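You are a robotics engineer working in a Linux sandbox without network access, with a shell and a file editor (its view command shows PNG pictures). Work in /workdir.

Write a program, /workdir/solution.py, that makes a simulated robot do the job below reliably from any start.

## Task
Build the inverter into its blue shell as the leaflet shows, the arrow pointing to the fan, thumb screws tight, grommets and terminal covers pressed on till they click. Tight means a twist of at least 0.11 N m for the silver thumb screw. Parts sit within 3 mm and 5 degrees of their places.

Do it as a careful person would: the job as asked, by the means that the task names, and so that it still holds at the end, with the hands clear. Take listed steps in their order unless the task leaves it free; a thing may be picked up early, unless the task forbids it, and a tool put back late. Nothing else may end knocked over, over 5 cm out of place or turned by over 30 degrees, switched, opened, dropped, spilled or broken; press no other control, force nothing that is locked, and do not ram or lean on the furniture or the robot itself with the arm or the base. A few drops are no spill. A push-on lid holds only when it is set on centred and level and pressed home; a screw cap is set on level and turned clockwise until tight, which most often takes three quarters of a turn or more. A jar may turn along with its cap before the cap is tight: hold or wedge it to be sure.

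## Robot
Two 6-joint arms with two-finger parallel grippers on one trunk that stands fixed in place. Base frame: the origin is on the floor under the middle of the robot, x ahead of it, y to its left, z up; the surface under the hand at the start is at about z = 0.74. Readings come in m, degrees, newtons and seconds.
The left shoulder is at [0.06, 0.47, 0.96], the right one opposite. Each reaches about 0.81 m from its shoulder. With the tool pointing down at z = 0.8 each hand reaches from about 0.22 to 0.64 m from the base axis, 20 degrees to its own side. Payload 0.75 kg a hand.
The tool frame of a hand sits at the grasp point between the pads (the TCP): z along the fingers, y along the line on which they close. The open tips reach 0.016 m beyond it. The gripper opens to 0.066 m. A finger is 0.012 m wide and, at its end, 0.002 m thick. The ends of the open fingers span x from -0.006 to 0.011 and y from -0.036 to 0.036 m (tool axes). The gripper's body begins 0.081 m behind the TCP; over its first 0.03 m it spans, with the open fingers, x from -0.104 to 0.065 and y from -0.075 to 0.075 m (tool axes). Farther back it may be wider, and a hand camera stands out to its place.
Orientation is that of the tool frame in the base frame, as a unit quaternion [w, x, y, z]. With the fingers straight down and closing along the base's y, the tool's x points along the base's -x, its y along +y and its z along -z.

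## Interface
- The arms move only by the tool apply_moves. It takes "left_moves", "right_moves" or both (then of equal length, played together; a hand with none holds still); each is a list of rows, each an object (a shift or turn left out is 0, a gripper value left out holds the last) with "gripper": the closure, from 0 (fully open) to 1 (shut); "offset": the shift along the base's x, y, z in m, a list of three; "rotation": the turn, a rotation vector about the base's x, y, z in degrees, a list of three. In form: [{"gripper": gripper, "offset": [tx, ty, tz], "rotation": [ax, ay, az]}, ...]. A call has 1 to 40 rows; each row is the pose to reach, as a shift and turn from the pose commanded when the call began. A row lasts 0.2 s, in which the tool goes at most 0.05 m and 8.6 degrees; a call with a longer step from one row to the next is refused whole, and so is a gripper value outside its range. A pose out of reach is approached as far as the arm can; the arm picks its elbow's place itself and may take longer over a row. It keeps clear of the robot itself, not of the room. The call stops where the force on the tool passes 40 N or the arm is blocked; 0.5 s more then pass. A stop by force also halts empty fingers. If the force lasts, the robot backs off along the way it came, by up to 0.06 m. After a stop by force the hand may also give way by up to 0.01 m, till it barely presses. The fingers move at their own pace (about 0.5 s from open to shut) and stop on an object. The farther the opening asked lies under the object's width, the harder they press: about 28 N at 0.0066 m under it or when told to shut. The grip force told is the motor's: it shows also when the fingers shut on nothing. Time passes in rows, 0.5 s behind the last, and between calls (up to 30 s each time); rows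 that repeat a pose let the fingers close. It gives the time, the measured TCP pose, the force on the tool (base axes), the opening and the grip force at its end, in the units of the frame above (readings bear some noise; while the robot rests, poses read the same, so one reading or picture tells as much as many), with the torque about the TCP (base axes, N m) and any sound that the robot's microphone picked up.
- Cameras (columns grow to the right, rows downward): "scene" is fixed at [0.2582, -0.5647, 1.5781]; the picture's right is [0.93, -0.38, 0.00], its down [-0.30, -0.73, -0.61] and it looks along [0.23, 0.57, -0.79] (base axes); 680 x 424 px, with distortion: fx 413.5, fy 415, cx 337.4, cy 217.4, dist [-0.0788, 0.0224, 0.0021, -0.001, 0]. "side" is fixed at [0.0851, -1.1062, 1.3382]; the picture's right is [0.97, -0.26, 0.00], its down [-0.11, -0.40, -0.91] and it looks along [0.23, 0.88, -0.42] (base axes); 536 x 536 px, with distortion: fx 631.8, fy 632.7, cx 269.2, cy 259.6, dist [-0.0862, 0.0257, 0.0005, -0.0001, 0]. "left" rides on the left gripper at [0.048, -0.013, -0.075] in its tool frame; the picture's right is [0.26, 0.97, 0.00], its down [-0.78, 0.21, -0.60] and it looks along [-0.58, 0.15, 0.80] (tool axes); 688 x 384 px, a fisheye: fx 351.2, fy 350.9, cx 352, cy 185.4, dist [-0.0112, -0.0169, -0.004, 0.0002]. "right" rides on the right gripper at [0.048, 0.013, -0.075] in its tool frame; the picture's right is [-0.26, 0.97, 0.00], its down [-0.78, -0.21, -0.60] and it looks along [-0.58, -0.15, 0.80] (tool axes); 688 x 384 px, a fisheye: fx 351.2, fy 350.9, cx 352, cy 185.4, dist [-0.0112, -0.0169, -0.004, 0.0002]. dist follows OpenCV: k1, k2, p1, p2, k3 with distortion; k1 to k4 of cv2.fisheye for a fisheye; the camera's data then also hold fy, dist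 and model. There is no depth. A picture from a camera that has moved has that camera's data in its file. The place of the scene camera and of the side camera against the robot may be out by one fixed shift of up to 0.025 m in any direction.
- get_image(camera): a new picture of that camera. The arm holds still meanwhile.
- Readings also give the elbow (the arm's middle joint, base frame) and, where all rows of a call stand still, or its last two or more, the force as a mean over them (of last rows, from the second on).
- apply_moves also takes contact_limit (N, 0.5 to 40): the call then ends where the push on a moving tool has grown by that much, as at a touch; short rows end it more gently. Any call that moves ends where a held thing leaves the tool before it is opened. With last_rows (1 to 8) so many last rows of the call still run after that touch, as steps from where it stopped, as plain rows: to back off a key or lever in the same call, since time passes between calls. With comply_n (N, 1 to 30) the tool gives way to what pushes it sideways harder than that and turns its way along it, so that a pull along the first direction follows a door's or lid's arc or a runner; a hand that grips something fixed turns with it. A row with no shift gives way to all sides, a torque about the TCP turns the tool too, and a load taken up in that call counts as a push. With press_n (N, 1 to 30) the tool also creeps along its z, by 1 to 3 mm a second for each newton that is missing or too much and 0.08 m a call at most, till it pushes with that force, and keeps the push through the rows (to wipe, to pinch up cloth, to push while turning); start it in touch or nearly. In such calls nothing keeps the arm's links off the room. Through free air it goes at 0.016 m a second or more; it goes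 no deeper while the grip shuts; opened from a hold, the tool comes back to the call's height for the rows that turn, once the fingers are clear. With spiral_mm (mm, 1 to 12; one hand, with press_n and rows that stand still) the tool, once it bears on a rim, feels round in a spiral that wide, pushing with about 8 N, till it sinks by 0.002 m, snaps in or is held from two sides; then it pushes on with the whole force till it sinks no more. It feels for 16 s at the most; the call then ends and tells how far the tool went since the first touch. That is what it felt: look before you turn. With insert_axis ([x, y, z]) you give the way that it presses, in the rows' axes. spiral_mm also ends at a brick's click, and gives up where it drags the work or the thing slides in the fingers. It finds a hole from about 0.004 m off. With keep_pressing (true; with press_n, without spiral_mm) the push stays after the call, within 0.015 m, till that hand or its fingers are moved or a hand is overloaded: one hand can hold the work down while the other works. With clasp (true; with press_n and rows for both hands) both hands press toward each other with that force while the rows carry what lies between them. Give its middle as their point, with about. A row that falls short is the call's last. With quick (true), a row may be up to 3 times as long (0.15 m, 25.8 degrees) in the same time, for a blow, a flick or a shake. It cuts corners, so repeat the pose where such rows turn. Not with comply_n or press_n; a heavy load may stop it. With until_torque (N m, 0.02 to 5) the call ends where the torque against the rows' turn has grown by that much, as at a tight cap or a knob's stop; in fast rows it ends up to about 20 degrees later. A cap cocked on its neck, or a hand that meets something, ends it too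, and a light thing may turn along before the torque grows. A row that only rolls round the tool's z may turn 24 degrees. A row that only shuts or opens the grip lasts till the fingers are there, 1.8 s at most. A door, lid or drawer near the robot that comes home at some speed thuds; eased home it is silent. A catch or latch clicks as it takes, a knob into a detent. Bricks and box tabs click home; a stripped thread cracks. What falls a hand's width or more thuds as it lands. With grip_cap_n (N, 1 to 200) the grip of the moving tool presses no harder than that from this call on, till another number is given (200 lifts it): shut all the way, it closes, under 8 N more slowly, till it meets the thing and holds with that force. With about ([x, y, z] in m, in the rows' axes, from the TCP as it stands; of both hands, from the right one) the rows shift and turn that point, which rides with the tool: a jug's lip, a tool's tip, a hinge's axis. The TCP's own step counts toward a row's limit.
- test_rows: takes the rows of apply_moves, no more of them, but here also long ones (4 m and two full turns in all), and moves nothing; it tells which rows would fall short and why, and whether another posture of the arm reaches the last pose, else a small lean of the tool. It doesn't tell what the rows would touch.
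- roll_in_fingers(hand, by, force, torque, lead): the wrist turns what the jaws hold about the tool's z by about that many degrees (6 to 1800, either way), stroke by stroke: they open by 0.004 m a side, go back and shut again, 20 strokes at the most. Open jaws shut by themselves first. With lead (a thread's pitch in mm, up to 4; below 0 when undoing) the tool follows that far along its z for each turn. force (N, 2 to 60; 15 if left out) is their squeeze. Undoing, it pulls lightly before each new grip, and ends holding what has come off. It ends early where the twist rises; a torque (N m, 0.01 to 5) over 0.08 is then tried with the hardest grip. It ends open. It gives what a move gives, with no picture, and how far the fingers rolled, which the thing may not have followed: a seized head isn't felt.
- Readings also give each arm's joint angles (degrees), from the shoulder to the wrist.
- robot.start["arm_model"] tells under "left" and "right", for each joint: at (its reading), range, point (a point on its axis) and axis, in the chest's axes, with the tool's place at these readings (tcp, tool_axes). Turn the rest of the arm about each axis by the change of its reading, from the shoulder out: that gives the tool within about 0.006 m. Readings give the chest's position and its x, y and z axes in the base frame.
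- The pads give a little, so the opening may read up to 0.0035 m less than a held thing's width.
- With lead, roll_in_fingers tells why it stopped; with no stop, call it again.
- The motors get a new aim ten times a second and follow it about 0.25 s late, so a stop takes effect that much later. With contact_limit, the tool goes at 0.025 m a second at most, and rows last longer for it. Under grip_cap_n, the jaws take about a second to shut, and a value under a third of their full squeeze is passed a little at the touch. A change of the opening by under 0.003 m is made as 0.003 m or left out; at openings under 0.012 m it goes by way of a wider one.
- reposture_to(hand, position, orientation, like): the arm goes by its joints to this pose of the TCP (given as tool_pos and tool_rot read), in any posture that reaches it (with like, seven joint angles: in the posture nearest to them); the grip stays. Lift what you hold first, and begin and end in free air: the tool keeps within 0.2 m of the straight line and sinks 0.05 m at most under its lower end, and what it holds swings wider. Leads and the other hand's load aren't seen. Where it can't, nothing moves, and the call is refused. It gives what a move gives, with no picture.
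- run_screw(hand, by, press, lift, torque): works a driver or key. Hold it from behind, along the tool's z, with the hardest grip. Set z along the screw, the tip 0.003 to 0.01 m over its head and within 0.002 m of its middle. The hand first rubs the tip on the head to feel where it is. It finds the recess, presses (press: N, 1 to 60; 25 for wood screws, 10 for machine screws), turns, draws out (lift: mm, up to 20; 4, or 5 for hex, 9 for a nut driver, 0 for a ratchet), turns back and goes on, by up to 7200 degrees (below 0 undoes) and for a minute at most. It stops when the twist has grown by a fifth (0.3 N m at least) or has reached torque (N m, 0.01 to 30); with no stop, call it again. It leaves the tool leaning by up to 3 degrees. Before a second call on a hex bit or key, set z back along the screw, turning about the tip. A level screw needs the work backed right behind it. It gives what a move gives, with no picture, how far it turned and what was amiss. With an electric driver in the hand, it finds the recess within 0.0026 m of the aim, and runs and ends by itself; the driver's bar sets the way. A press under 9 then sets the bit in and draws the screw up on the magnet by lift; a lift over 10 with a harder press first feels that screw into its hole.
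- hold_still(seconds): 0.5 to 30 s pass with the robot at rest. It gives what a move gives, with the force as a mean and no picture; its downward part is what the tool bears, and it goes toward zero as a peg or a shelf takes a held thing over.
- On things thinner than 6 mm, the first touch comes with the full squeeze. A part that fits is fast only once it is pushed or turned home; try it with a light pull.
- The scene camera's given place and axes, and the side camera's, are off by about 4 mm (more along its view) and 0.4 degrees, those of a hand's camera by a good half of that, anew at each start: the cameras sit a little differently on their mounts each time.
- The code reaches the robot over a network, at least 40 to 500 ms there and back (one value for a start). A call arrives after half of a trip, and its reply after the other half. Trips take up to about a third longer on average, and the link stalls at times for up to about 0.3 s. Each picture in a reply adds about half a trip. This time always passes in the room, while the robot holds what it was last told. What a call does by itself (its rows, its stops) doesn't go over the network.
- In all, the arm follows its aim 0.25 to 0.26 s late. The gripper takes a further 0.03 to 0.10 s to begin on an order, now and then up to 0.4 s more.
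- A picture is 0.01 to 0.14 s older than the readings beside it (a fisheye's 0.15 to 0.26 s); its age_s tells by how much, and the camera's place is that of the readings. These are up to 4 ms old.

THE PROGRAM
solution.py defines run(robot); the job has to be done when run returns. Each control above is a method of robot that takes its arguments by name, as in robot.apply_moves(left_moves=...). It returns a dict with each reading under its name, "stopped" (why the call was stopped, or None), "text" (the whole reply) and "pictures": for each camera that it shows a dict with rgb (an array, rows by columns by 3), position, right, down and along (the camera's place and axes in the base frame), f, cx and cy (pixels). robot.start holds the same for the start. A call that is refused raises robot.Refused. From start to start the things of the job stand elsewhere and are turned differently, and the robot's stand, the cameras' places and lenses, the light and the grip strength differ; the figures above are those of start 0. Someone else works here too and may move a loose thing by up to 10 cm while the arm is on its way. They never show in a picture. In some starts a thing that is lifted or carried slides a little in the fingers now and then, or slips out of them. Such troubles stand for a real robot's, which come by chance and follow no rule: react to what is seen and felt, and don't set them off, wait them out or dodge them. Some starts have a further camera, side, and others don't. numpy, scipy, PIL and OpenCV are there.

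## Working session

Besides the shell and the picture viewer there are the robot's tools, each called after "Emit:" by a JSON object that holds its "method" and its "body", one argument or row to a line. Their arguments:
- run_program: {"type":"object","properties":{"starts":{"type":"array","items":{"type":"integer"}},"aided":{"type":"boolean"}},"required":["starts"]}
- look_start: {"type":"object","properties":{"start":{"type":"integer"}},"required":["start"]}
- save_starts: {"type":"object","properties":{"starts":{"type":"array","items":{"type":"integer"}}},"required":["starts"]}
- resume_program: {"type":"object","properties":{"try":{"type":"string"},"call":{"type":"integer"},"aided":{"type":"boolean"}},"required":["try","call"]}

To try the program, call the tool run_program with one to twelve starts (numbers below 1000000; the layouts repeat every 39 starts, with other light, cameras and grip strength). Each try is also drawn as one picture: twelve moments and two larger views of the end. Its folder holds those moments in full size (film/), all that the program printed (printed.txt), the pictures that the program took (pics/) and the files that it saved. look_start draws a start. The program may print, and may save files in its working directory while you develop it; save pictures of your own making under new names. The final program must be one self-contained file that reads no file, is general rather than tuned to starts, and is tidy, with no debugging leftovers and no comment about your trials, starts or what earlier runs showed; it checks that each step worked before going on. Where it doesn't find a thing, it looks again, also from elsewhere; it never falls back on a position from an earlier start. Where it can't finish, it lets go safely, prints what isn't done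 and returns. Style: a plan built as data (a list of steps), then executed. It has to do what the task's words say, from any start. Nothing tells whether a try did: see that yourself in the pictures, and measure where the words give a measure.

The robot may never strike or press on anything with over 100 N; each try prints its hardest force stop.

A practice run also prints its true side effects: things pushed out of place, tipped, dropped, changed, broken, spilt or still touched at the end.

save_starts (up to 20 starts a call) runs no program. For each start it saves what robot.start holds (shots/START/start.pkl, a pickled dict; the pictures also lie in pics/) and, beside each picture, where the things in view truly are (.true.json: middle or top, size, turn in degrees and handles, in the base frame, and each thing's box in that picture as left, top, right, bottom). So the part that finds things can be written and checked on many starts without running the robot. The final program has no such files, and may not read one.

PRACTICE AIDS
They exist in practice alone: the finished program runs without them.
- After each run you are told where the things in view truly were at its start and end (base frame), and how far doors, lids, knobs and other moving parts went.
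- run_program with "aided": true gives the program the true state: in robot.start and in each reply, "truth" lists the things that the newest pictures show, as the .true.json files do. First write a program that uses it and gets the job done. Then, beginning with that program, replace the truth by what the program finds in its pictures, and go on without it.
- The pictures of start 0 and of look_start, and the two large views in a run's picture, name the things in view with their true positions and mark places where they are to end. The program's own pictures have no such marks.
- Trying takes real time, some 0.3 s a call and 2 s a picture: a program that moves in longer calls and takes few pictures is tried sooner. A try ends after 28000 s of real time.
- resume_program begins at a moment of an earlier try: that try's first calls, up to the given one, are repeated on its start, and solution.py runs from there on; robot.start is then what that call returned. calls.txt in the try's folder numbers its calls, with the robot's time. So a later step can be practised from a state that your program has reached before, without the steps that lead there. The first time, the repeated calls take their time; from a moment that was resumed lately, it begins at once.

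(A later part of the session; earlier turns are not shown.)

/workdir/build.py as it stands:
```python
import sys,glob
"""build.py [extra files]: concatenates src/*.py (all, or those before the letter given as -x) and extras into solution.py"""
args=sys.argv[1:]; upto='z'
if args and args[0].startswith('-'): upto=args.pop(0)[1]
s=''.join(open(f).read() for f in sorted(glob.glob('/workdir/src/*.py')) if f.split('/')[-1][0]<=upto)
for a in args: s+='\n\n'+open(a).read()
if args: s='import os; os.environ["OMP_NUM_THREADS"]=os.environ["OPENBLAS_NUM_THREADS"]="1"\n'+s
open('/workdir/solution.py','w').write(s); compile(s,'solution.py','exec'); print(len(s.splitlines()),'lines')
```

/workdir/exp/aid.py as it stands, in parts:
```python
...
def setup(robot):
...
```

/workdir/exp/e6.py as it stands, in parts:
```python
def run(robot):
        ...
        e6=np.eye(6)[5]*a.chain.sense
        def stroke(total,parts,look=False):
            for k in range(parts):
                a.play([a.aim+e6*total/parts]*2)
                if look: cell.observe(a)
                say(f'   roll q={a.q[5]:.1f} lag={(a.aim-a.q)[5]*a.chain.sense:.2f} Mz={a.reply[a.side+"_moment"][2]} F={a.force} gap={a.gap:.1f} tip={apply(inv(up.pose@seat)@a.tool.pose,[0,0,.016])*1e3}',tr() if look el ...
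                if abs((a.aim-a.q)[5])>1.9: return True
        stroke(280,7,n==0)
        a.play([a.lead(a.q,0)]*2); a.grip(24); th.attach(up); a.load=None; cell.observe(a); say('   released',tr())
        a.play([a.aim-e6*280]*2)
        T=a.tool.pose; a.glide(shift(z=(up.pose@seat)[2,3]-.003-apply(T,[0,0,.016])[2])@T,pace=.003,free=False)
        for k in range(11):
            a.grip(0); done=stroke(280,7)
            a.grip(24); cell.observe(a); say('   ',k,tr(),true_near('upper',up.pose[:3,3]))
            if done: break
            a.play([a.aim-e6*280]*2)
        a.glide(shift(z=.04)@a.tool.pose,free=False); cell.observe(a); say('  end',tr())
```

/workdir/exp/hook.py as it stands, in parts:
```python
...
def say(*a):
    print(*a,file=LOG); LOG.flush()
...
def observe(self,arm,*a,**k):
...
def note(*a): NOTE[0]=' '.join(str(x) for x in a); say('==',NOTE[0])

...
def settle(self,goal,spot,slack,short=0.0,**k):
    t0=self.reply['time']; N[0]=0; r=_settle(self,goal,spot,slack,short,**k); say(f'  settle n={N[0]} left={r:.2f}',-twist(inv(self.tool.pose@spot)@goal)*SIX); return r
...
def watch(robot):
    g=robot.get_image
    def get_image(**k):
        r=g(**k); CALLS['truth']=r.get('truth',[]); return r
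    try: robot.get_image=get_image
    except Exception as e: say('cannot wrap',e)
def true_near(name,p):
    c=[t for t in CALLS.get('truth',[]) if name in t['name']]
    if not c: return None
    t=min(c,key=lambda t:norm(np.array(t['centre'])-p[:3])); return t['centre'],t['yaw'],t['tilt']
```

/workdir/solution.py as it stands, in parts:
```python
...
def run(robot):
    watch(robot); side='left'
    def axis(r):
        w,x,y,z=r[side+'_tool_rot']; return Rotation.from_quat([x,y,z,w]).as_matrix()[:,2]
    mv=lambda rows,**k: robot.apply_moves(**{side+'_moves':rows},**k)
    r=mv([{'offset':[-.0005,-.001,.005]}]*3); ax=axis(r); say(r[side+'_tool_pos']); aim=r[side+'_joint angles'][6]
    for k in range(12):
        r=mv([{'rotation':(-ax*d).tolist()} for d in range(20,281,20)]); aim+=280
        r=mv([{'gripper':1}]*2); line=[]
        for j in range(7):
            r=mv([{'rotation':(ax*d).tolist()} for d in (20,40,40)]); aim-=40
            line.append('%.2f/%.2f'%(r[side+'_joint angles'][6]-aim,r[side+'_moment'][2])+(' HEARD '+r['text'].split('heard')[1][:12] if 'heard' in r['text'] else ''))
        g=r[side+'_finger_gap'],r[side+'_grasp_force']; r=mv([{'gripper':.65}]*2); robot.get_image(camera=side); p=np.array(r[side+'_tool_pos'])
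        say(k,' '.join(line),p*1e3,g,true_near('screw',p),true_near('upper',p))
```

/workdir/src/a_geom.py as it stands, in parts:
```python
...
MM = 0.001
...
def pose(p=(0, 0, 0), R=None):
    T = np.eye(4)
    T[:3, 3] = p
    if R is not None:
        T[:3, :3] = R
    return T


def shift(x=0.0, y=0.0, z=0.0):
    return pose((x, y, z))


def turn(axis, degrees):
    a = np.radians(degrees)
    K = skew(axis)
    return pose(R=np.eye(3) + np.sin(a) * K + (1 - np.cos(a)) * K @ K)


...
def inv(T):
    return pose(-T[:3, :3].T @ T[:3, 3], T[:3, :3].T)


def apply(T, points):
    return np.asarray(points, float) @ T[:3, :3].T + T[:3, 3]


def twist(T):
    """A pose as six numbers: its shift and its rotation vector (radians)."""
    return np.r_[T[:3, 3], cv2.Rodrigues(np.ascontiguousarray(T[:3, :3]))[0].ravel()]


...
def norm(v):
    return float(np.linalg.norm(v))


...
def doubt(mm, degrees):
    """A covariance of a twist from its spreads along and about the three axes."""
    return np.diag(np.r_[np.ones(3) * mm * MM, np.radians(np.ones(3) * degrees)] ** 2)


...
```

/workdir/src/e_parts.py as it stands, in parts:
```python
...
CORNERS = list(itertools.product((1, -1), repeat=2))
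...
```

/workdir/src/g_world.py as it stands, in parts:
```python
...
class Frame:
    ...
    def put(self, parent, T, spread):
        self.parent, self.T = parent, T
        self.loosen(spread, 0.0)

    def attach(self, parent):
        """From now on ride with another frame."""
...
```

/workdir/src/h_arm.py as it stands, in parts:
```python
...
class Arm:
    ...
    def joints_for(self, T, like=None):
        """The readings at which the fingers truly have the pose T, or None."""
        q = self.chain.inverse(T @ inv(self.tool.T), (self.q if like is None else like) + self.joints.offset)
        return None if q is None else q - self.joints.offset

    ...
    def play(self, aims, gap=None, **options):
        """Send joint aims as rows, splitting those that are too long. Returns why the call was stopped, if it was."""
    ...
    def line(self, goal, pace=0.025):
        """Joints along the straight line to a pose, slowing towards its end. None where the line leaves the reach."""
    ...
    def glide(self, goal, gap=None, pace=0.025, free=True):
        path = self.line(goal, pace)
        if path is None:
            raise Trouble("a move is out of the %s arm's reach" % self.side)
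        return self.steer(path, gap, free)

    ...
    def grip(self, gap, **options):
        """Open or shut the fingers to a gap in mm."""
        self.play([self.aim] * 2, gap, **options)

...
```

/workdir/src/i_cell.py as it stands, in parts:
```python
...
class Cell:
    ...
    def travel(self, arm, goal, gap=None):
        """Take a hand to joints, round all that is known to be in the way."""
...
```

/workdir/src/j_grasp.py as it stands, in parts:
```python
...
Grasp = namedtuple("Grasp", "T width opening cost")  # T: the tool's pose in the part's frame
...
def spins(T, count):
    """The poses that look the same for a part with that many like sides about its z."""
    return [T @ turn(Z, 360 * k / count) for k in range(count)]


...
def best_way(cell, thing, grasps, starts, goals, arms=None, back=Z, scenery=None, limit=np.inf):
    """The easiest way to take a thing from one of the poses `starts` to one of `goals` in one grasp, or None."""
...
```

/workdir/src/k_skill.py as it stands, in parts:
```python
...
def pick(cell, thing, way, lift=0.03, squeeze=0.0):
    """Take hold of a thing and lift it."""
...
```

```bash
cd /workdir; cat > exp/e7.py <<'E'
def run(robot):
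    watch(robot); robot.apply_moves(left_moves=[{'offset':[0,0,.015*k]} for k in range(1,7)])
    cell,P=setup(robot); shell=P['lower'][0]; up=P['upper'][0]; L,R=cell.arms; up.attach(shell)
    th=max(P['screw'],key=lambda t:t.pose[0,3]); tr=lambda: true_near('screw',th.pose[:3,3])
    seat=min([shift(a*.101,b*.0375,.031+.0075) for a,b in CORNERS],key=lambda h:norm(((up.pose@h)-th.pose)[:2,3]))
    th.put(up,seat@shift(z=.004),doubt([.5,.5,.7],[.5,.5,.1]))
    top=[Grasp(turn(X,180)@shift(z=.004-.016),14.8,28,0)]
    w=best_way(cell,th,top,spins(up.pose@seat@shift(z=.002),12),spins(up.pose@seat@shift(z=.002),12),scenery=[(up.shape,up.pose)])
    a=w.arm; e6=np.eye(6)[5]*a.chain.sense
    q=w.pick.q.copy(); d=a.chain.sense*(-140*a.chain.sense-q[5]); q[5]=-140*a.chain.sense
    rel0=inv(up.pose)@w.pick.pose@turn(Z,-d)@shift(z=-.002); g=lambda d: up.pose@rel0@top[0].T@shift(z=-d)
    note('turn',a.side,q.round()); cell.travel(a,a.joints_for(g(.03),q),28); cell.observe(a); a.glide(g(.015)); cell.observe(a); a.glide(g(0),pace=.005); tips=shift(z=.01)@turn(X,180)
    a.settle(g(0)@tips,tips,(.5,.5,.7,1,1,5)); cell.observe(a); say('   ',tr())
    for k in range(11):
        a.grip(0); line=[]
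        for j in range(7):
            a.play([a.aim+e6*40]*2); r=a.reply
            line.append('%.2f/%.2f'%((a.aim-a.q)[5]*a.chain.sense,r[a.side+'_moment'][2]))
        gp=a.gap; a.grip(28); cell.observe(a); say('  ',k,' '.join(line),gp,apply(inv(up.pose@seat)@a.tool.pose,[0,0,.016])*1e3,twist(inv(seat)@th.T)[:3]*1e3,tr(),true_near('upper',up.pose[:3,3]))
        a.play([a.aim-e6*280]*2)
    a.glide(shift(z=.04)@a.tool.pose,free=False); cell.observe(a); say('  end',tr())
E
python build.py exp/hook.py exp/aid.py exp/common.py exp/e7.py
```

```text
1346 lines
```

Emit:
{"method": "resume_program", "body": {
  "try": "019_start27",
  "call": 226,
  "aided": true
}}

```text
start 27: the program ran to its end; ended at 677 s after 158 calls; force stops 0; side effects: none; picture: runs/024_start27/film.png
truly, at the start (base frame, m): blue lower shell middle [0.388, -0.063, 0.769], turned 91.0 degrees; pale green insulating liner middle [0.425, 0.245, 0.758], turned -90.0 degrees; tested circuit board middle [0.298, 0.236, 0.764], turned -19.0 degrees; pink thermal pad middle [0.49, 0.241, 0.745], turned -88.0 degrees; blue finned upper shell middle [0.343, -0.472, 0.761], turned 93.0 degrees; black fan end middle [0.47, -0.249, 0.771], turned 180.0 degrees; black outlet end middle [0.47, -0.32, 0.77], turned 0.0 degrees; black rubber grommet middle [0.54, -0.044, 0.749], turned 99.0 degrees; silver thumb screw middle [0.323, 0.105, 0.747], turned 103.0 degrees; black rubber grommet middle [0.537, 0.005, 0.749], turned -156.0 degrees; silver thumb screw middle [0.258, -0.213, 0.747], turned -85.0 degrees; black rubber grommet middle [0.218, 0.037, 0.749], turned 100.0 degrees; silver thumb screw middle [0.402, 0.094, 0.747], turned -140.0 degrees; black rubber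 grommet middle [0.21, -0.059, 0.749], turned -29.0 degrees; silver thumb screw middle [0.354, -0.299, 0.747], turned -62.0 degrees; black terminal cover middle [0.659, -0.304, 0.749], turned 76.0 degrees
truly, at the end (base frame, m): blue lower shell middle [0.394, -0.076, 0.769], turned 84.0 degrees; pale green insulating liner middle [0.425, 0.245, 0.758], turned -90.0 degrees; tested circuit board middle [0.298, 0.236, 0.764], turned -19.0 degrees; pink thermal pad middle [0.49, 0.241, 0.745], turned -88.0 degrees; blue finned upper shell middle [0.394, -0.077, 0.791], turned -96.0 degrees; black fan end middle [0.381, -0.193, 0.771], turned -6.0 degrees; black outlet end middle [0.405, 0.029, 0.77], turned 174.0 degrees; black rubber grommet middle [0.54, -0.044, 0.749], turned 99.0 degrees; silver thumb screw middle [0.323, 0.105, 0.747], turned 103.0 degrees; black rubber grommet middle [0.537, 0.005, 0.749], turned -156.0 degrees; silver thumb screw middle [0.258, -0.213, 0.747], turned -85.0 degrees; black rubber grommet middle [0.218, 0.037, 0.749], turned 100.0 degrees; silver thumb screw middle [0.442, 0.02, 0.803], turned -75.0 degrees; black rubber grommet middle [0.21, -0.059, 0.749], turned -29.0 degrees; silver thumb screw middle [0.354, -0.299, 0.747], turned -62.0 degrees; black terminal cover middle [0.659, -0.304, 0.749], turned 76.0 degrees
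```

```bash
cd /workdir; grep -v '^ o' runs/024_start27/log.txt | cut -c1-300
```

```text
== calib
== turn left [ 49.  51.  54.  -1.  76. 140.]
  settle n=7 left=0.72 [ 0.19  0.36 -0.21  0.51  0.2   1.18]
    ([0.425, 0.047, 0.806], 27.0, 0)
   0 0.15/0.02 0.24/0.05 0.49/0.03 0.34/0.04 0.15/0.03 0.11/0.02 0.62/0.01 13.4 [ 0.59 -0.54 -2.98] [ 0.23 -0.65  3.53] ([0.426, 0.046, 0.806], 103.0, 0) ([0.392, -0.056, 0.791], -88.0, 0)
   1 0.17/0.00 0.35/0.03 0.28/0.03 0.21/0.05 0.13/0.01 0.23/0.03 0.41/0.03 13.2 [ 0.47  0.24 -3.81] [ 0.21 -0.69  3.54] ([0.426, 0.046, 0.805], -172.0, 0) ([0.392, -0.056, 0.791], -88.0, 0)
   2 0.34/0.04 0.18/0.02 0.46/0.04 0.50/0.05 0.61/0.07 0.50/0.04 0.56/0.04 13.4 [ 0.44 -0.42 -2.72] [ 0.21 -0.73  3.56] ([0.427, 0.046, 0.805], -88.0, 0) ([0.392, -0.056, 0.791], -89.0, 0)
   3 0.48/0.05 0.32/0.05 0.33/0.07 0.63/0.06 0.35/0.01 0.43/0.02 0.66/0.03 13.4 [ 1.05 -0.85 -1.02] [ 0.2  -0.74  3.59] ([0.428, 0.046, 0.804], -8.0, 0) ([0.392, -0.056, 0.791], -89.0, 0)
   4 0.33/0.04 0.48/0.05 0.51/0.02 0.39/0.00 0.16/0.01 0.36/0.03 0.41/0.02 13.2 [ 0.97  0.06 -0.79] [ 0.19 -0.76  3.62] ([0.428, 0.045, 0.804], 72.0, 0) ([0.393, -0.057, 0.791], -89.0, 0)
   5 0.45/0.04 0.23/0.01 0.58/0.06 0.69/0.06 0.36/0.02 0.72/0.04 0.65/0.03 13.2 [ 1.57 -0.84  0.24] [ 0.19 -0.79  3.65] ([0.428, 0.045, 0.803], 157.0, 0) ([0.393, -0.057, 0.791], -89.0, 0)
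   !! 602.8 stopped in row 3 (left hand): the held thing left the tool; the commanded pose is now the measured one
   6 0.27/0.05 0.50/-0.03 0.62/0.08 0.69/0.06 0.55/0.04 0.85/0.18 -0.29/-0.02 0.0 [2.13 2.13 0.65] [ 0.19 -0.78  3.65] ([0.416, 0.045, 0.803], -64.0, 0) ([0.387, -0.059, 0.791], -86.0, 0)
   7 0.53/0.02 0.07/-0.01 -0.41/0.00 -0.40/0.03 -0.86/0.02 -0.43/0.01 -0.10/0.01 0.0 [1.91 2.46 4.35] [ 0.19 -0.78  3.65] ([0.441, 0.02, 0.803], -75.0, 0) ([0.394, -0.077, 0.791], -96.0, 0)
   8 0.50/0.02 -0.06/0.01 -0.36/-0.02 -0.53/0.02 -0.47/0.01 -0.44/0.03 0.05/0.03 0.0 [2.52 3.37 6.66] [ 0.19 -0.78  3.64] ([0.442, 0.02, 0.803], -75.0, 0) ([0.394, -0.077, 0.791], -96.0, 0)
   9 0.18/0.00 0.05/0.01 -0.30/-0.01 -0.34/0.02 -0.50/0.02 -0.62/0.01 -0.26/0.00 0.0 [1.9  2.89 5.43] [ 0.19 -0.78  3.64] ([0.442, 0.02, 0.803], -75.0, 0) ([0.394, -0.077, 0.791], -96.0, 0)
   10 0.05/0.01 -0.01/0.02 -0.26/-0.01 -0.49/-0.01 -0.49/0.02 -0.57/0.01 -0.13/0.04 0.0 [2.54 3.67 5.77] [ 0.18 -0.78  3.64] ([0.442, 0.02, 0.803], -75.0, 0) ([0.394, -0.077, 0.791], -96.0, 0)
  end ([0.442, 0.02, 0.803], -75.0, 0)
```

```bash
cd /workdir; grep -E ' (59[3-9]|60[0-3])\.' runs/024_start27/calls.txt | cut -c1-150; cat > exp/e7.py <<'E'
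def run(robot):
    watch(robot); side='left'; r=robot.start
    w,x,y,z=r[side+'_tool_rot']; ax=Rotation.from_quat([x,y,z,w]).as_matrix()[:,2]
    mv=lambda rows,**k: robot.apply_moves(**{side+'_moves':rows},**k)
    for j in range(22):
        r=mv([{'rotation':(ax*4).tolist()}]*2); robot.get_image(camera=side); p=np.array(r[side+'_tool_pos'])
        say(j,r[side+'_joint angles'][6],r[side+'_moment'][2],r[side+'_contact_force'],p*1e3,r[side+'_finger_gap'],true_near('screw',p),r['stopped'],'heard' in r['text'])
        if r['stopped']: break
E
python build.py exp/hook.py exp/e7.py
```

```text
328 593.8 s apply_moves
329 595.1 s apply_moves
330 596.4 s apply_moves
331 597.7 s apply_moves
332 599.0 s apply_moves
333 600.3 s apply_moves
334 601.6 s apply_moves
335 602.8 s apply_moves
1263 lines
```

Emit:
{"method": "resume_program", "body": {
  "try": "024_start27",
  "call": 333,
  "aided": true
}}

```text
start 27: the program ran to its end; ended at 623 s after 32 calls; force stops 0; side effects: none; picture: runs/025_start27/film.png
truly, at the start (base frame, m): blue lower shell middle [0.388, -0.063, 0.769], turned 91.0 degrees; pale green insulating liner middle [0.425, 0.245, 0.758], turned -90.0 degrees; tested circuit board middle [0.298, 0.236, 0.764], turned -19.0 degrees; pink thermal pad middle [0.49, 0.241, 0.745], turned -88.0 degrees; blue finned upper shell middle [0.343, -0.472, 0.761], turned 93.0 degrees; black fan end middle [0.47, -0.249, 0.771], turned 180.0 degrees; black outlet end middle [0.47, -0.32, 0.77], turned 0.0 degrees; black rubber grommet middle [0.54, -0.044, 0.749], turned 99.0 degrees; silver thumb screw middle [0.323, 0.105, 0.747], turned 103.0 degrees; black rubber grommet middle [0.537, 0.005, 0.749], turned -156.0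 degrees; silver thumb screw middle [0.258, -0.213, 0.747], turned -85.0 degrees; black rubber grommet middle [0.218, 0.037, 0.749], turned 100.0 degrees; silver thumb screw middle [0.402, 0.094, 0.747], turned -140.0 degrees; black rubber grommet middle [0.21, -0.059, 0.749], turned -29.0 degrees; silver thumb screw middle [0.354, -0.299, 0.747], turned -62.0 degrees; black terminal cover middle [0.659, -0.304, 0.749], turned 76.0 degrees
truly, at the end (base frame, m): blue lower shell middle [0.387, -0.057, 0.769], turned 94.0 degrees; pale green insulating liner middle [0.425, 0.245, 0.758], turned -90.0 degrees; tested circuit board middle [0.298, 0.236, 0.764], turned -19.0 degrees; pink thermal pad middle [0.49, 0.241, 0.745], turned -88.0 degrees; blue finned upper shell middle [0.387, -0.057, 0.791], turned -87.0 degrees; black fan end middle [0.394, -0.174, 0.771], turned 4.0 degrees; black outlet end middle [0.381, 0.048, 0.77], turned -177.0 degrees; black rubber grommet middle [0.54, -0.044, 0.749], turned 99.0 degrees; silver thumb screw middle [0.323, 0.105, 0.747], turned 103.0 degrees; black rubber grommet middle [0.537, 0.005, 0.749], turned -156.0 degrees; silver thumb screw middle [0.258, -0.213, 0.747], turned -85.0 degrees; black rubber grommet middle [0.218, 0.037, 0.749], turned 100.0 degrees; silver thumb screw middle [0.418, 0.046, 0.803], turned -68.0 degrees; black rubber grommet middle [0.21, -0.059, 0.749], turned -29.0 degrees; silver thumb screw middle [0.354, -0.299, 0.747], turned -62.0 degrees; black terminal cover middle [0.659, -0.304, 0.749], turned 76.0 degrees
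```

```bash
cd /workdir; cat runs/025_start27/log.txt | cut -c1-300
```

```text
0 -62.0 0.07 [9.6, -7.9, 5.9] [432.9  49.7 826.5] 0.0132 ([0.43, 0.044, 0.803], -41.0, 0) None False
1 -65.8 0.05 [-3.4, 6.2, 0.3] [432.6  49.8 826.6] 0.013 ([0.43, 0.044, 0.803], -44.0, 0) None False
2 -69.7 0.04 [-4.4, 8.1, -0.5] [432.   49.8 826.6] 0.0132 ([0.429, 0.045, 0.803], -47.0, 0) None False
3 -73.8 0.09 [2.6, -0.1, 1.9] [432.1  49.6 826.6] 0.0132 ([0.429, 0.045, 0.803], -50.0, 0) None False
4 -77.9 0.06 [-8.9, 13.1, 0.7] [430.8  50.2 827.1] 0.0132 ([0.427, 0.045, 0.803], -53.0, 0) None False
5 -81.8 0.07 [-5.1, 8.1, -0.5] [430.7  50.  827. ] 0.0132 ([0.427, 0.045, 0.803], -56.0, 0) None False
6 -85.8 0.09 [-4.4, 6.7, 0.1] [430.7  49.8 826.9] 0.0132 ([0.427, 0.045, 0.803], -58.0, 0) None False
7 -89.8 0.1 [-2.7, 4.3, -0.4] [430.6  49.7 826.7] 0.0132 ([0.427, 0.045, 0.803], -60.0, 0) None False
8 -94.0 0.12 [-10.2, 12.5, 0.0] [430.   48.9 828.4] 0.0132 ([0.426, 0.045, 0.804], -63.0, 0) None False
9 -97.6 0.1 [-1.7, 3.9, -0.2] [430.3  48.6 828.2] 0.0132 ([0.427, 0.045, 0.804], -65.0, 0) None False
10 -102.1 0.14 [3.2, 0.9, -0.4] [430.3  48.1 828.3] 0.013 ([0.426, 0.045, 0.804], -68.0, 0) None False
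11 -106.2 0.09 [-11.6, 13.5, -1.1] [430.2  48.6 827.8] 0.013 ([0.426, 0.045, 0.804], -69.0, 0) None False
12 -110.5 0.02 [-0.2, 1.6, 0.0] [430.4  49.1 827.8] 0.013 ([0.425, 0.045, 0.803], -69.0, 0) None False
13 -114.5 0.02 [-10.9, 15.0, -0.2] [429.9  49.2 828.3] 0.0126 ([0.424, 0.046, 0.804], -69.0, 0) None False
14 -118.4 0.04 [-1.0, 2.3, 0.3] [430.   49.3 828.1] 0.0126 ([0.424, 0.046, 0.804], -69.0, 0) None False
15 -122.5 -0.05 [0.6, 1.3, -0.3] [430.2  49.4 828. ] 0.0 ([0.323, 0.105, 0.747], 103.0, 90) stopped in row 2 (left hand): the held thing left the tool; the commanded pose is now the measured one False
```

```bash
cd /workdir; tail -2 runs/025_start27/calls.txt; cat > exp/e7.py <<'E'
def run(robot):
    watch(robot); robot.apply_moves(left_moves=[{'offset':[0,0,.015*k]} for k in range(1,7)])
    cell,P=setup(robot); shell=P['lower'][0]; up=P['upper'][0]; L,R=cell.arms; up.attach(shell)
    th=max(P['screw'],key=lambda t:t.pose[0,3]); tr=lambda: true_near('screw',th.pose[:3,3])
    seat=min([shift(a*.101,b*.0375,.031+.0075) for a,b in CORNERS],key=lambda h:norm(((up.pose@h)-th.pose)[:2,3]))
    th.put(up,seat@shift(z=.0005),doubt([.5,.5,.7],[.5,.5,.1]))
    for dx,roll in ((0,-60),(3,0),(0,60)):
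        top=[Grasp(turn(X,180)@shift(-dx*MM,0,.0055-.016),14.8,28,0)]
        w=best_way(cell,th,top,spins(up.pose@seat@shift(z=.002),12),spins(up.pose@seat@shift(z=.002),12),scenery=[(up.shape,up.pose)])
        a=w.arm; e6=np.eye(6)[5]*a.chain.sense
        q=w.pick.q.copy(); d=a.chain.sense*(roll*a.chain.sense-q[5]); q[5]=roll*a.chain.sense
        rel0=inv(up.pose)@w.pick.pose@turn(Z,-d)@shift(z=-.002); g=lambda d: up.pose@rel0@top[0].T@shift(z=-d)
        note('turn',a.side,q.round()); cell.travel(a,a.joints_for(g(.03),q),28); cell.observe(a); a.glide(g(.015)); cell.observe(a); a.glide(g(0),pace=.005); tips=shift(z=.01)@turn(X,180)
        a.settle(g(0)@tips,tips,(.5,.5,.5,1,1,5)); cell.observe(a); say('   ',tr())
        a.grip(0); say(a.gap,a.reply['left_grasp_force'])
        for j in range(14):
            a.play([a.aim+e6*2]*2); r=a.reply; cell.observe(a)
            say(j,'%.1f %.2f/%.2f'%(a.q[5],(a.aim-a.q)[5]*a.chain.sense,r[a.side+'_moment'][2]),a.force,a.gap,apply(inv(up.pose@seat)@a.tool.pose,[0,0,.016])*1e3,tr(),true_near('lower',up.pose[:3,3]))
            if r['stopped']: break
        a.grip(28); cell.observe(a); say('released',tr())
        a.glide(shift(z=.04)@a.tool.pose,free=False); cell.observe(a)
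E
python build.py exp/hook.py exp/aid.py exp/common.py exp/e7.py
```

```text
364 623.0 s apply_moves
365 623.3 s get_image
1346 lines
```

Emit:
{"method": "resume_program", "body": {
  "try": "024_start27",
  "call": 336,
  "aided": true
}}

```text
start 27: the program ran to its end; ended at 789 s after 148 calls; force stops 0; side effects: none; picture: runs/026_start27/film.png
truly, at the start (base frame, m): blue lower shell middle [0.388, -0.063, 0.769], turned 91.0 degrees; pale green insulating liner middle [0.425, 0.245, 0.758], turned -90.0 degrees; tested circuit board middle [0.298, 0.236, 0.764], turned -19.0 degrees; pink thermal pad middle [0.49, 0.241, 0.745], turned -88.0 degrees; blue finned upper shell middle [0.343, -0.472, 0.761], turned 93.0 degrees; black fan end middle [0.47, -0.249, 0.771], turned 180.0 degrees; black outlet end middle [0.47, -0.32, 0.77], turned 0.0 degrees; black rubber grommet middle [0.54, -0.044, 0.749], turned 99.0 degrees; silver thumb screw middle [0.323, 0.105, 0.747], turned 103.0 degrees; black rubber grommet middle [0.537, 0.005, 0.749], turned -156.0 degrees; silver thumb screw middle [0.258, -0.213, 0.747], turned -85.0 degrees; black rubber grommet middle [0.218, 0.037, 0.749], turned 100.0 degrees; silver thumb screw middle [0.402, 0.094, 0.747], turned -140.0 degrees; black rubber grommet middle [0.21, -0.059, 0.749], turned -29.0 degrees; silver thumb screw middle [0.354, -0.299, 0.747], turned -62.0 degrees; black terminal cover middle [0.659, -0.304, 0.749], turned 76.0 degrees
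truly, at the end (base frame, m): blue lower shell middle [0.385, -0.058, 0.769], turned 95.0 degrees; pale green insulating liner middle [0.425, 0.245, 0.758], turned -90.0 degrees; tested circuit board middle [0.298, 0.236, 0.764], turned -19.0 degrees; pink thermal pad middle [0.49, 0.241, 0.745], turned -88.0 degrees; blue finned upper shell middle [0.386, -0.058, 0.791], turned -86.0 degrees; black fan end middle [0.395, -0.174, 0.771], turned 5.0 degrees; black outlet end middle [0.377, 0.048, 0.77], turned -175.0 degrees; black rubber grommet middle [0.54, -0.044, 0.749], turned 99.0 degrees; silver thumb screw middle [0.323, 0.105, 0.747], turned 103.0 degrees; black rubber grommet middle [0.537, 0.005, 0.749], turned -156.0 degrees; silver thumb screw middle [0.258, -0.213, 0.747], turned -85.0 degrees; black rubber grommet middle [0.218, 0.037, 0.749], turned 100.0 degrees; silver thumb screw middle [0.414, 0.046, 0.803], turned -88.0 degrees; black rubber grommet middle [0.21, -0.059, 0.749], turned -29.0 degrees; silver thumb screw middle [0.354, -0.299, 0.747], turned -62.0 degrees; black terminal cover middle [0.659, -0.304, 0.749], turned 76.0 degrees
```

```bash
cd /workdir; grep -v '^ o' runs/026_start27/log.txt | cut -c1-300
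```

```text
== calib
== turn left [50. 50. 56. -1. 75. 60.]
  settle n=1 left=0.94 [-0.16 -0.03  0.47 -0.28  0.02  0.1 ]
    ([0.416, 0.045, 0.803], -64.0, 0)
13.2 33.0
0 59.0 0.62/0.14 [-7.5  8.4  0. ] 13.2 [-0.14 -0.35 -4.73] ([0.416, 0.044, 0.803], -65.0, 0) ([0.386, -0.059, 0.769], 95.0, 0)
1 56.9 0.56/0.12 [ 6.7 -7.3  3.6] 13.2 [-0.11 -0.09 -4.87] ([0.416, 0.044, 0.803], -65.0, 0) ([0.386, -0.059, 0.769], 94.0, 0)
2 54.9 0.51/0.14 [-10.1  12.3   0.4] 13.2 [ 0.25 -0.56 -3.5 ] ([0.416, 0.044, 0.804], -66.0, 0) ([0.386, -0.059, 0.77], 94.0, 0)
3 52.9 0.60/0.14 [-2.9  3.5 -0.1] 13.2 [ 0.17  0.49 -4.69] ([0.417, 0.044, 0.803], -67.0, 0) ([0.387, -0.059, 0.769], 94.0, 0)
4 51.0 0.63/0.18 [-6.8  7.7  0. ] 13.2 [-0.14 -0.14 -4.71] ([0.416, 0.044, 0.803], -69.0, 0) ([0.386, -0.059, 0.769], 94.0, 0)
5 48.7 0.40/0.16 [-3.3  3.  -0.4] 13.4 [-0.08 -0.02 -4.72] ([0.416, 0.044, 0.803], -70.0, 0) ([0.386, -0.059, 0.769], 94.0, 0)
6 47.2 0.86/0.15 [-6.1  7.4  0.3] 13.4 [-0.08 -0.05 -4.59] ([0.416, 0.044, 0.803], -71.0, 0) ([0.386, -0.059, 0.769], 94.0, 0)
7 45.4 1.04/0.14 [-5.4  7.5 -1.1] 13.2 [-0.03 -0.11 -4.5 ] ([0.416, 0.044, 0.803], -72.0, 0) ([0.386, -0.059, 0.769], 94.0, 0)
8 43.1 0.71/0.16 [-8.4  8.5  0.7] 13.4 [ 0.01 -0.13 -4.46] ([0.416, 0.044, 0.803], -73.0, 0) ([0.386, -0.059, 0.769], 94.0, 0)
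9 41.1 0.77/0.14 [-6.8  7.8 -0.2] 13.4 [-0.02 -0.26 -4.44] ([0.416, 0.045, 0.803], -74.0, 0) ([0.386, -0.059, 0.769], 94.0, 0)
10 38.8 0.44/0.13 [-2.7  3.5  0.2] 13.4 [ 0.04 -0.13 -4.4 ] ([0.416, 0.045, 0.803], -75.0, 0) ([0.386, -0.059, 0.769], 94.0, 0)
11 37.0 0.63/0.18 [-7.3  8.4  1. ] 13.4 [-0.2  -0.61 -4.34] ([0.415, 0.045, 0.803], -76.0, 0) ([0.386, -0.059, 0.769], 95.0, 0)
12 34.7 0.36/0.10 [ 6.3 -8.6  2.9] 13.4 [ 0.19 -0.12 -4.4 ] ([0.416, 0.045, 0.803], -77.0, 0) ([0.386, -0.059, 0.769], 95.0, 0)
13 33.2 0.85/0.17 [-4.   5.6 -1.1] 13.4 [ 0.   -0.51 -4.22] ([0.415, 0.045, 0.803], -77.0, 0) ([0.386, -0.059, 0.769], 95.0, 0)
released ([0.415, 0.045, 0.803], -77.0, 0)
== turn left [50. 51. 55. -1. 75.  0.]
  settle n=3 left=1.10 [-0.55  0.47 -0.18  0.05  0.73  0.02]
    ([0.415, 0.045, 0.803], -77.0, 0)
13.4 32.7
0 -0.9 1.02/0.12 [ 5.6 -5.9  1.2] 13.4 [ 2.98  1.44 -5.7 ] ([0.415, 0.045, 0.803], -77.0, 0) ([0.386, -0.059, 0.769], 95.0, 0)
1 -3.7 0.23/0.07 [-3.   2.8 -0.6] 13.4 [ 2.71  1.17 -5.93] ([0.415, 0.045, 0.803], -78.0, 0) ([0.386, -0.059, 0.769], 95.0, 0)
2 -5.2 0.67/0.14 [-0.3 -0.3 -0.6] 13.4 [ 2.87  1.09 -5.87] ([0.415, 0.045, 0.803], -78.0, 0) ([0.386, -0.059, 0.769], 95.0, 0)
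3 -7.7 0.22/0.05 [ 5.4 -6.4  0.2] 13.2 [ 3.28  0.95 -5.84] ([0.415, 0.045, 0.803], -78.0, 0) ([0.386, -0.059, 0.769], 95.0, 0)
4 -9.6 0.33/0.06 [-0.6 -0.9  0.6] 13.4 [ 3.44  1.09 -5.78] ([0.415, 0.045, 0.803], -78.0, 0) ([0.386, -0.059, 0.769], 95.0, 0)
5 -11.2 0.72/0.08 [-0.4 -0.2  0.3] 13.2 [ 3.44  1.04 -5.82] ([0.415, 0.045, 0.803], -78.0, 0) ([0.386, -0.059, 0.769], 95.0, 0)
6 -13.6 0.29/0.09 [ 7.  -9.2  0.5] 13.2 [ 4.02  1.08 -5.9 ] ([0.415, 0.045, 0.803], -78.0, 0) ([0.386, -0.059, 0.769], 95.0, 0)
7 -15.6 0.34/0.11 [ 5.6 -7.4  0.8] 13.2 [ 3.12  0.76 -5.8 ] ([0.414, 0.046, 0.803], -78.0, 0) ([0.386, -0.058, 0.769], 95.0, 0)
8 -17.1 0.84/0.17 [-3.7  3.3  0.6] 13.2 [ 3.28  0.66 -5.78] ([0.414, 0.046, 0.803], -79.0, 0) ([0.386, -0.058, 0.769], 95.0, 0)
9 -19.1 0.85/0.14 [-4.1  4.3 -0.1] 13.2 [ 3.39  0.81 -5.63] ([0.415, 0.046, 0.803], -79.0, 0) ([0.386, -0.058, 0.769], 95.0, 0)
10 -21.2 0.66/0.13 [ 4.4 -6.9  0.4] 13.4 [ 3.57  0.85 -5.72] ([0.415, 0.046, 0.803], -80.0, 0) ([0.386, -0.058, 0.769], 95.0, 0)
11 -23.0 0.85/0.21 [ 1.5 -4.4  0.5] 13.4 [ 3.71  0.72 -5.73] ([0.415, 0.046, 0.803], -82.0, 0) ([0.386, -0.058, 0.769], 95.0, 0)
12 -25.2 0.68/0.19 [ 2.1 -4.5  0.7] 13.2 [ 3.83  0.56 -5.71] ([0.415, 0.046, 0.803], -83.0, 0) ([0.386, -0.058, 0.769], 95.0, 0)
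13 -26.8 1.06/0.21 [ 1.7 -4.3  0.2] 13.2 [ 3.92  0.35 -5.74] ([0.415, 0.046, 0.803], -84.0, 0) ([0.386, -0.058, 0.769], 95.0, 0)
released ([0.415, 0.046, 0.803], -84.0, 0)
== turn left [ 50.  50.  56.  -1.  75. -60.]
  settle n=5 left=1.08 [ 0.38  0.54 -0.1   0.6  -0.33  0.24]
    ([0.415, 0.046, 0.803], -84.0, 0)
13.4 32.8
0 -60.9 0.87/0.12 [-3.5  4.2  0.3] 13.4 [-0.32 -0.46 -5.36] ([0.414, 0.046, 0.803], -85.0, 0) ([0.386, -0.058, 0.769], 95.0, 0)
1 -63.0 0.76/0.10 [ 3.9 -2.5 -0.7] 13.4 [-0.29 -0.5  -5.27] ([0.415, 0.046, 0.803], -85.0, 0) ([0.386, -0.058, 0.769], 95.0, 0)
2 -65.3 0.45/0.12 [-2.   4.2 -0.7] 13.4 [-0.22 -0.51 -5.38] ([0.415, 0.046, 0.803], -86.0, 0) ([0.386, -0.058, 0.769], 95.0, 0)
3 -67.2 0.61/0.09 [-4.8  4.2  0. ] 13.4 [-0.54 -1.1  -5.44] ([0.414, 0.046, 0.803], -86.0, 0) ([0.385, -0.058, 0.769], 95.0, 0)
4 -69.4 0.39/0.15 [ 2.8 -4.7  1.3] 13.4 [-0.27 -0.84 -5.42] ([0.414, 0.046, 0.803], -87.0, 0) ([0.385, -0.058, 0.769], 95.0, 0)
5 -71.5 0.32/0.12 [ 3.4 -4.   1. ] 13.4 [-0.06 -0.94 -5.36] ([0.414, 0.046, 0.803], -87.0, 0) ([0.385, -0.058, 0.769], 95.0, 0)
6 -73.4 0.37/0.05 [-0.9  0.8 -0.6] 13.4 [-0.13 -0.9  -5.34] ([0.414, 0.046, 0.803], -87.0, 0) ([0.385, -0.058, 0.769], 95.0, 0)
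7 -75.6 0.19/0.04 [-0.5 -0.7  0.4] 13.4 [-0.22 -0.75 -5.37] ([0.414, 0.046, 0.803], -87.0, 0) ([0.385, -0.058, 0.769], 95.0, 0)
8 -77.8 0.03/0.02 [-2.7  3.4  0.6] 13.2 [-0.32 -0.68 -5.31] ([0.414, 0.046, 0.803], -87.0, 0) ([0.385, -0.058, 0.769], 95.0, 0)
9 -79.5 0.31/0.06 [-3.4  3.5  0.4] 13.4 [-0.38 -0.51 -5.31] ([0.414, 0.046, 0.803], -87.0, 0) ([0.385, -0.058, 0.769], 95.0, 0)
10 -81.4 0.37/0.06 [-2.9  2.9 -1.1] 13.2 [-0.4  -0.5  -5.32] ([0.414, 0.046, 0.803], -87.0, 0) ([0.385, -0.058, 0.769], 95.0, 0)
11 -83.2 0.55/0.10 [ 0.2 -1.1 -0.4] 13.2 [-0.49 -0.39 -5.28] ([0.414, 0.046, 0.803], -87.0, 0) ([0.385, -0.058, 0.769], 95.0, 0)
12 -85.4 0.38/0.13 [-2.4  2.3  0.2] 13.2 [-0.34 -0.4  -5.28] ([0.414, 0.046, 0.803], -87.0, 0) ([0.385, -0.058, 0.769], 95.0, 0)
13 -87.2 0.63/0.15 [-3.4  3.5  0.8] 13.2 [-0.31 -0.38 -5.32] ([0.414, 0.046, 0.803], -88.0, 0) ([0.385, -0.058, 0.769], 95.0, 0)
released ([0.414, 0.046, 0.803], -88.0, 0)
```

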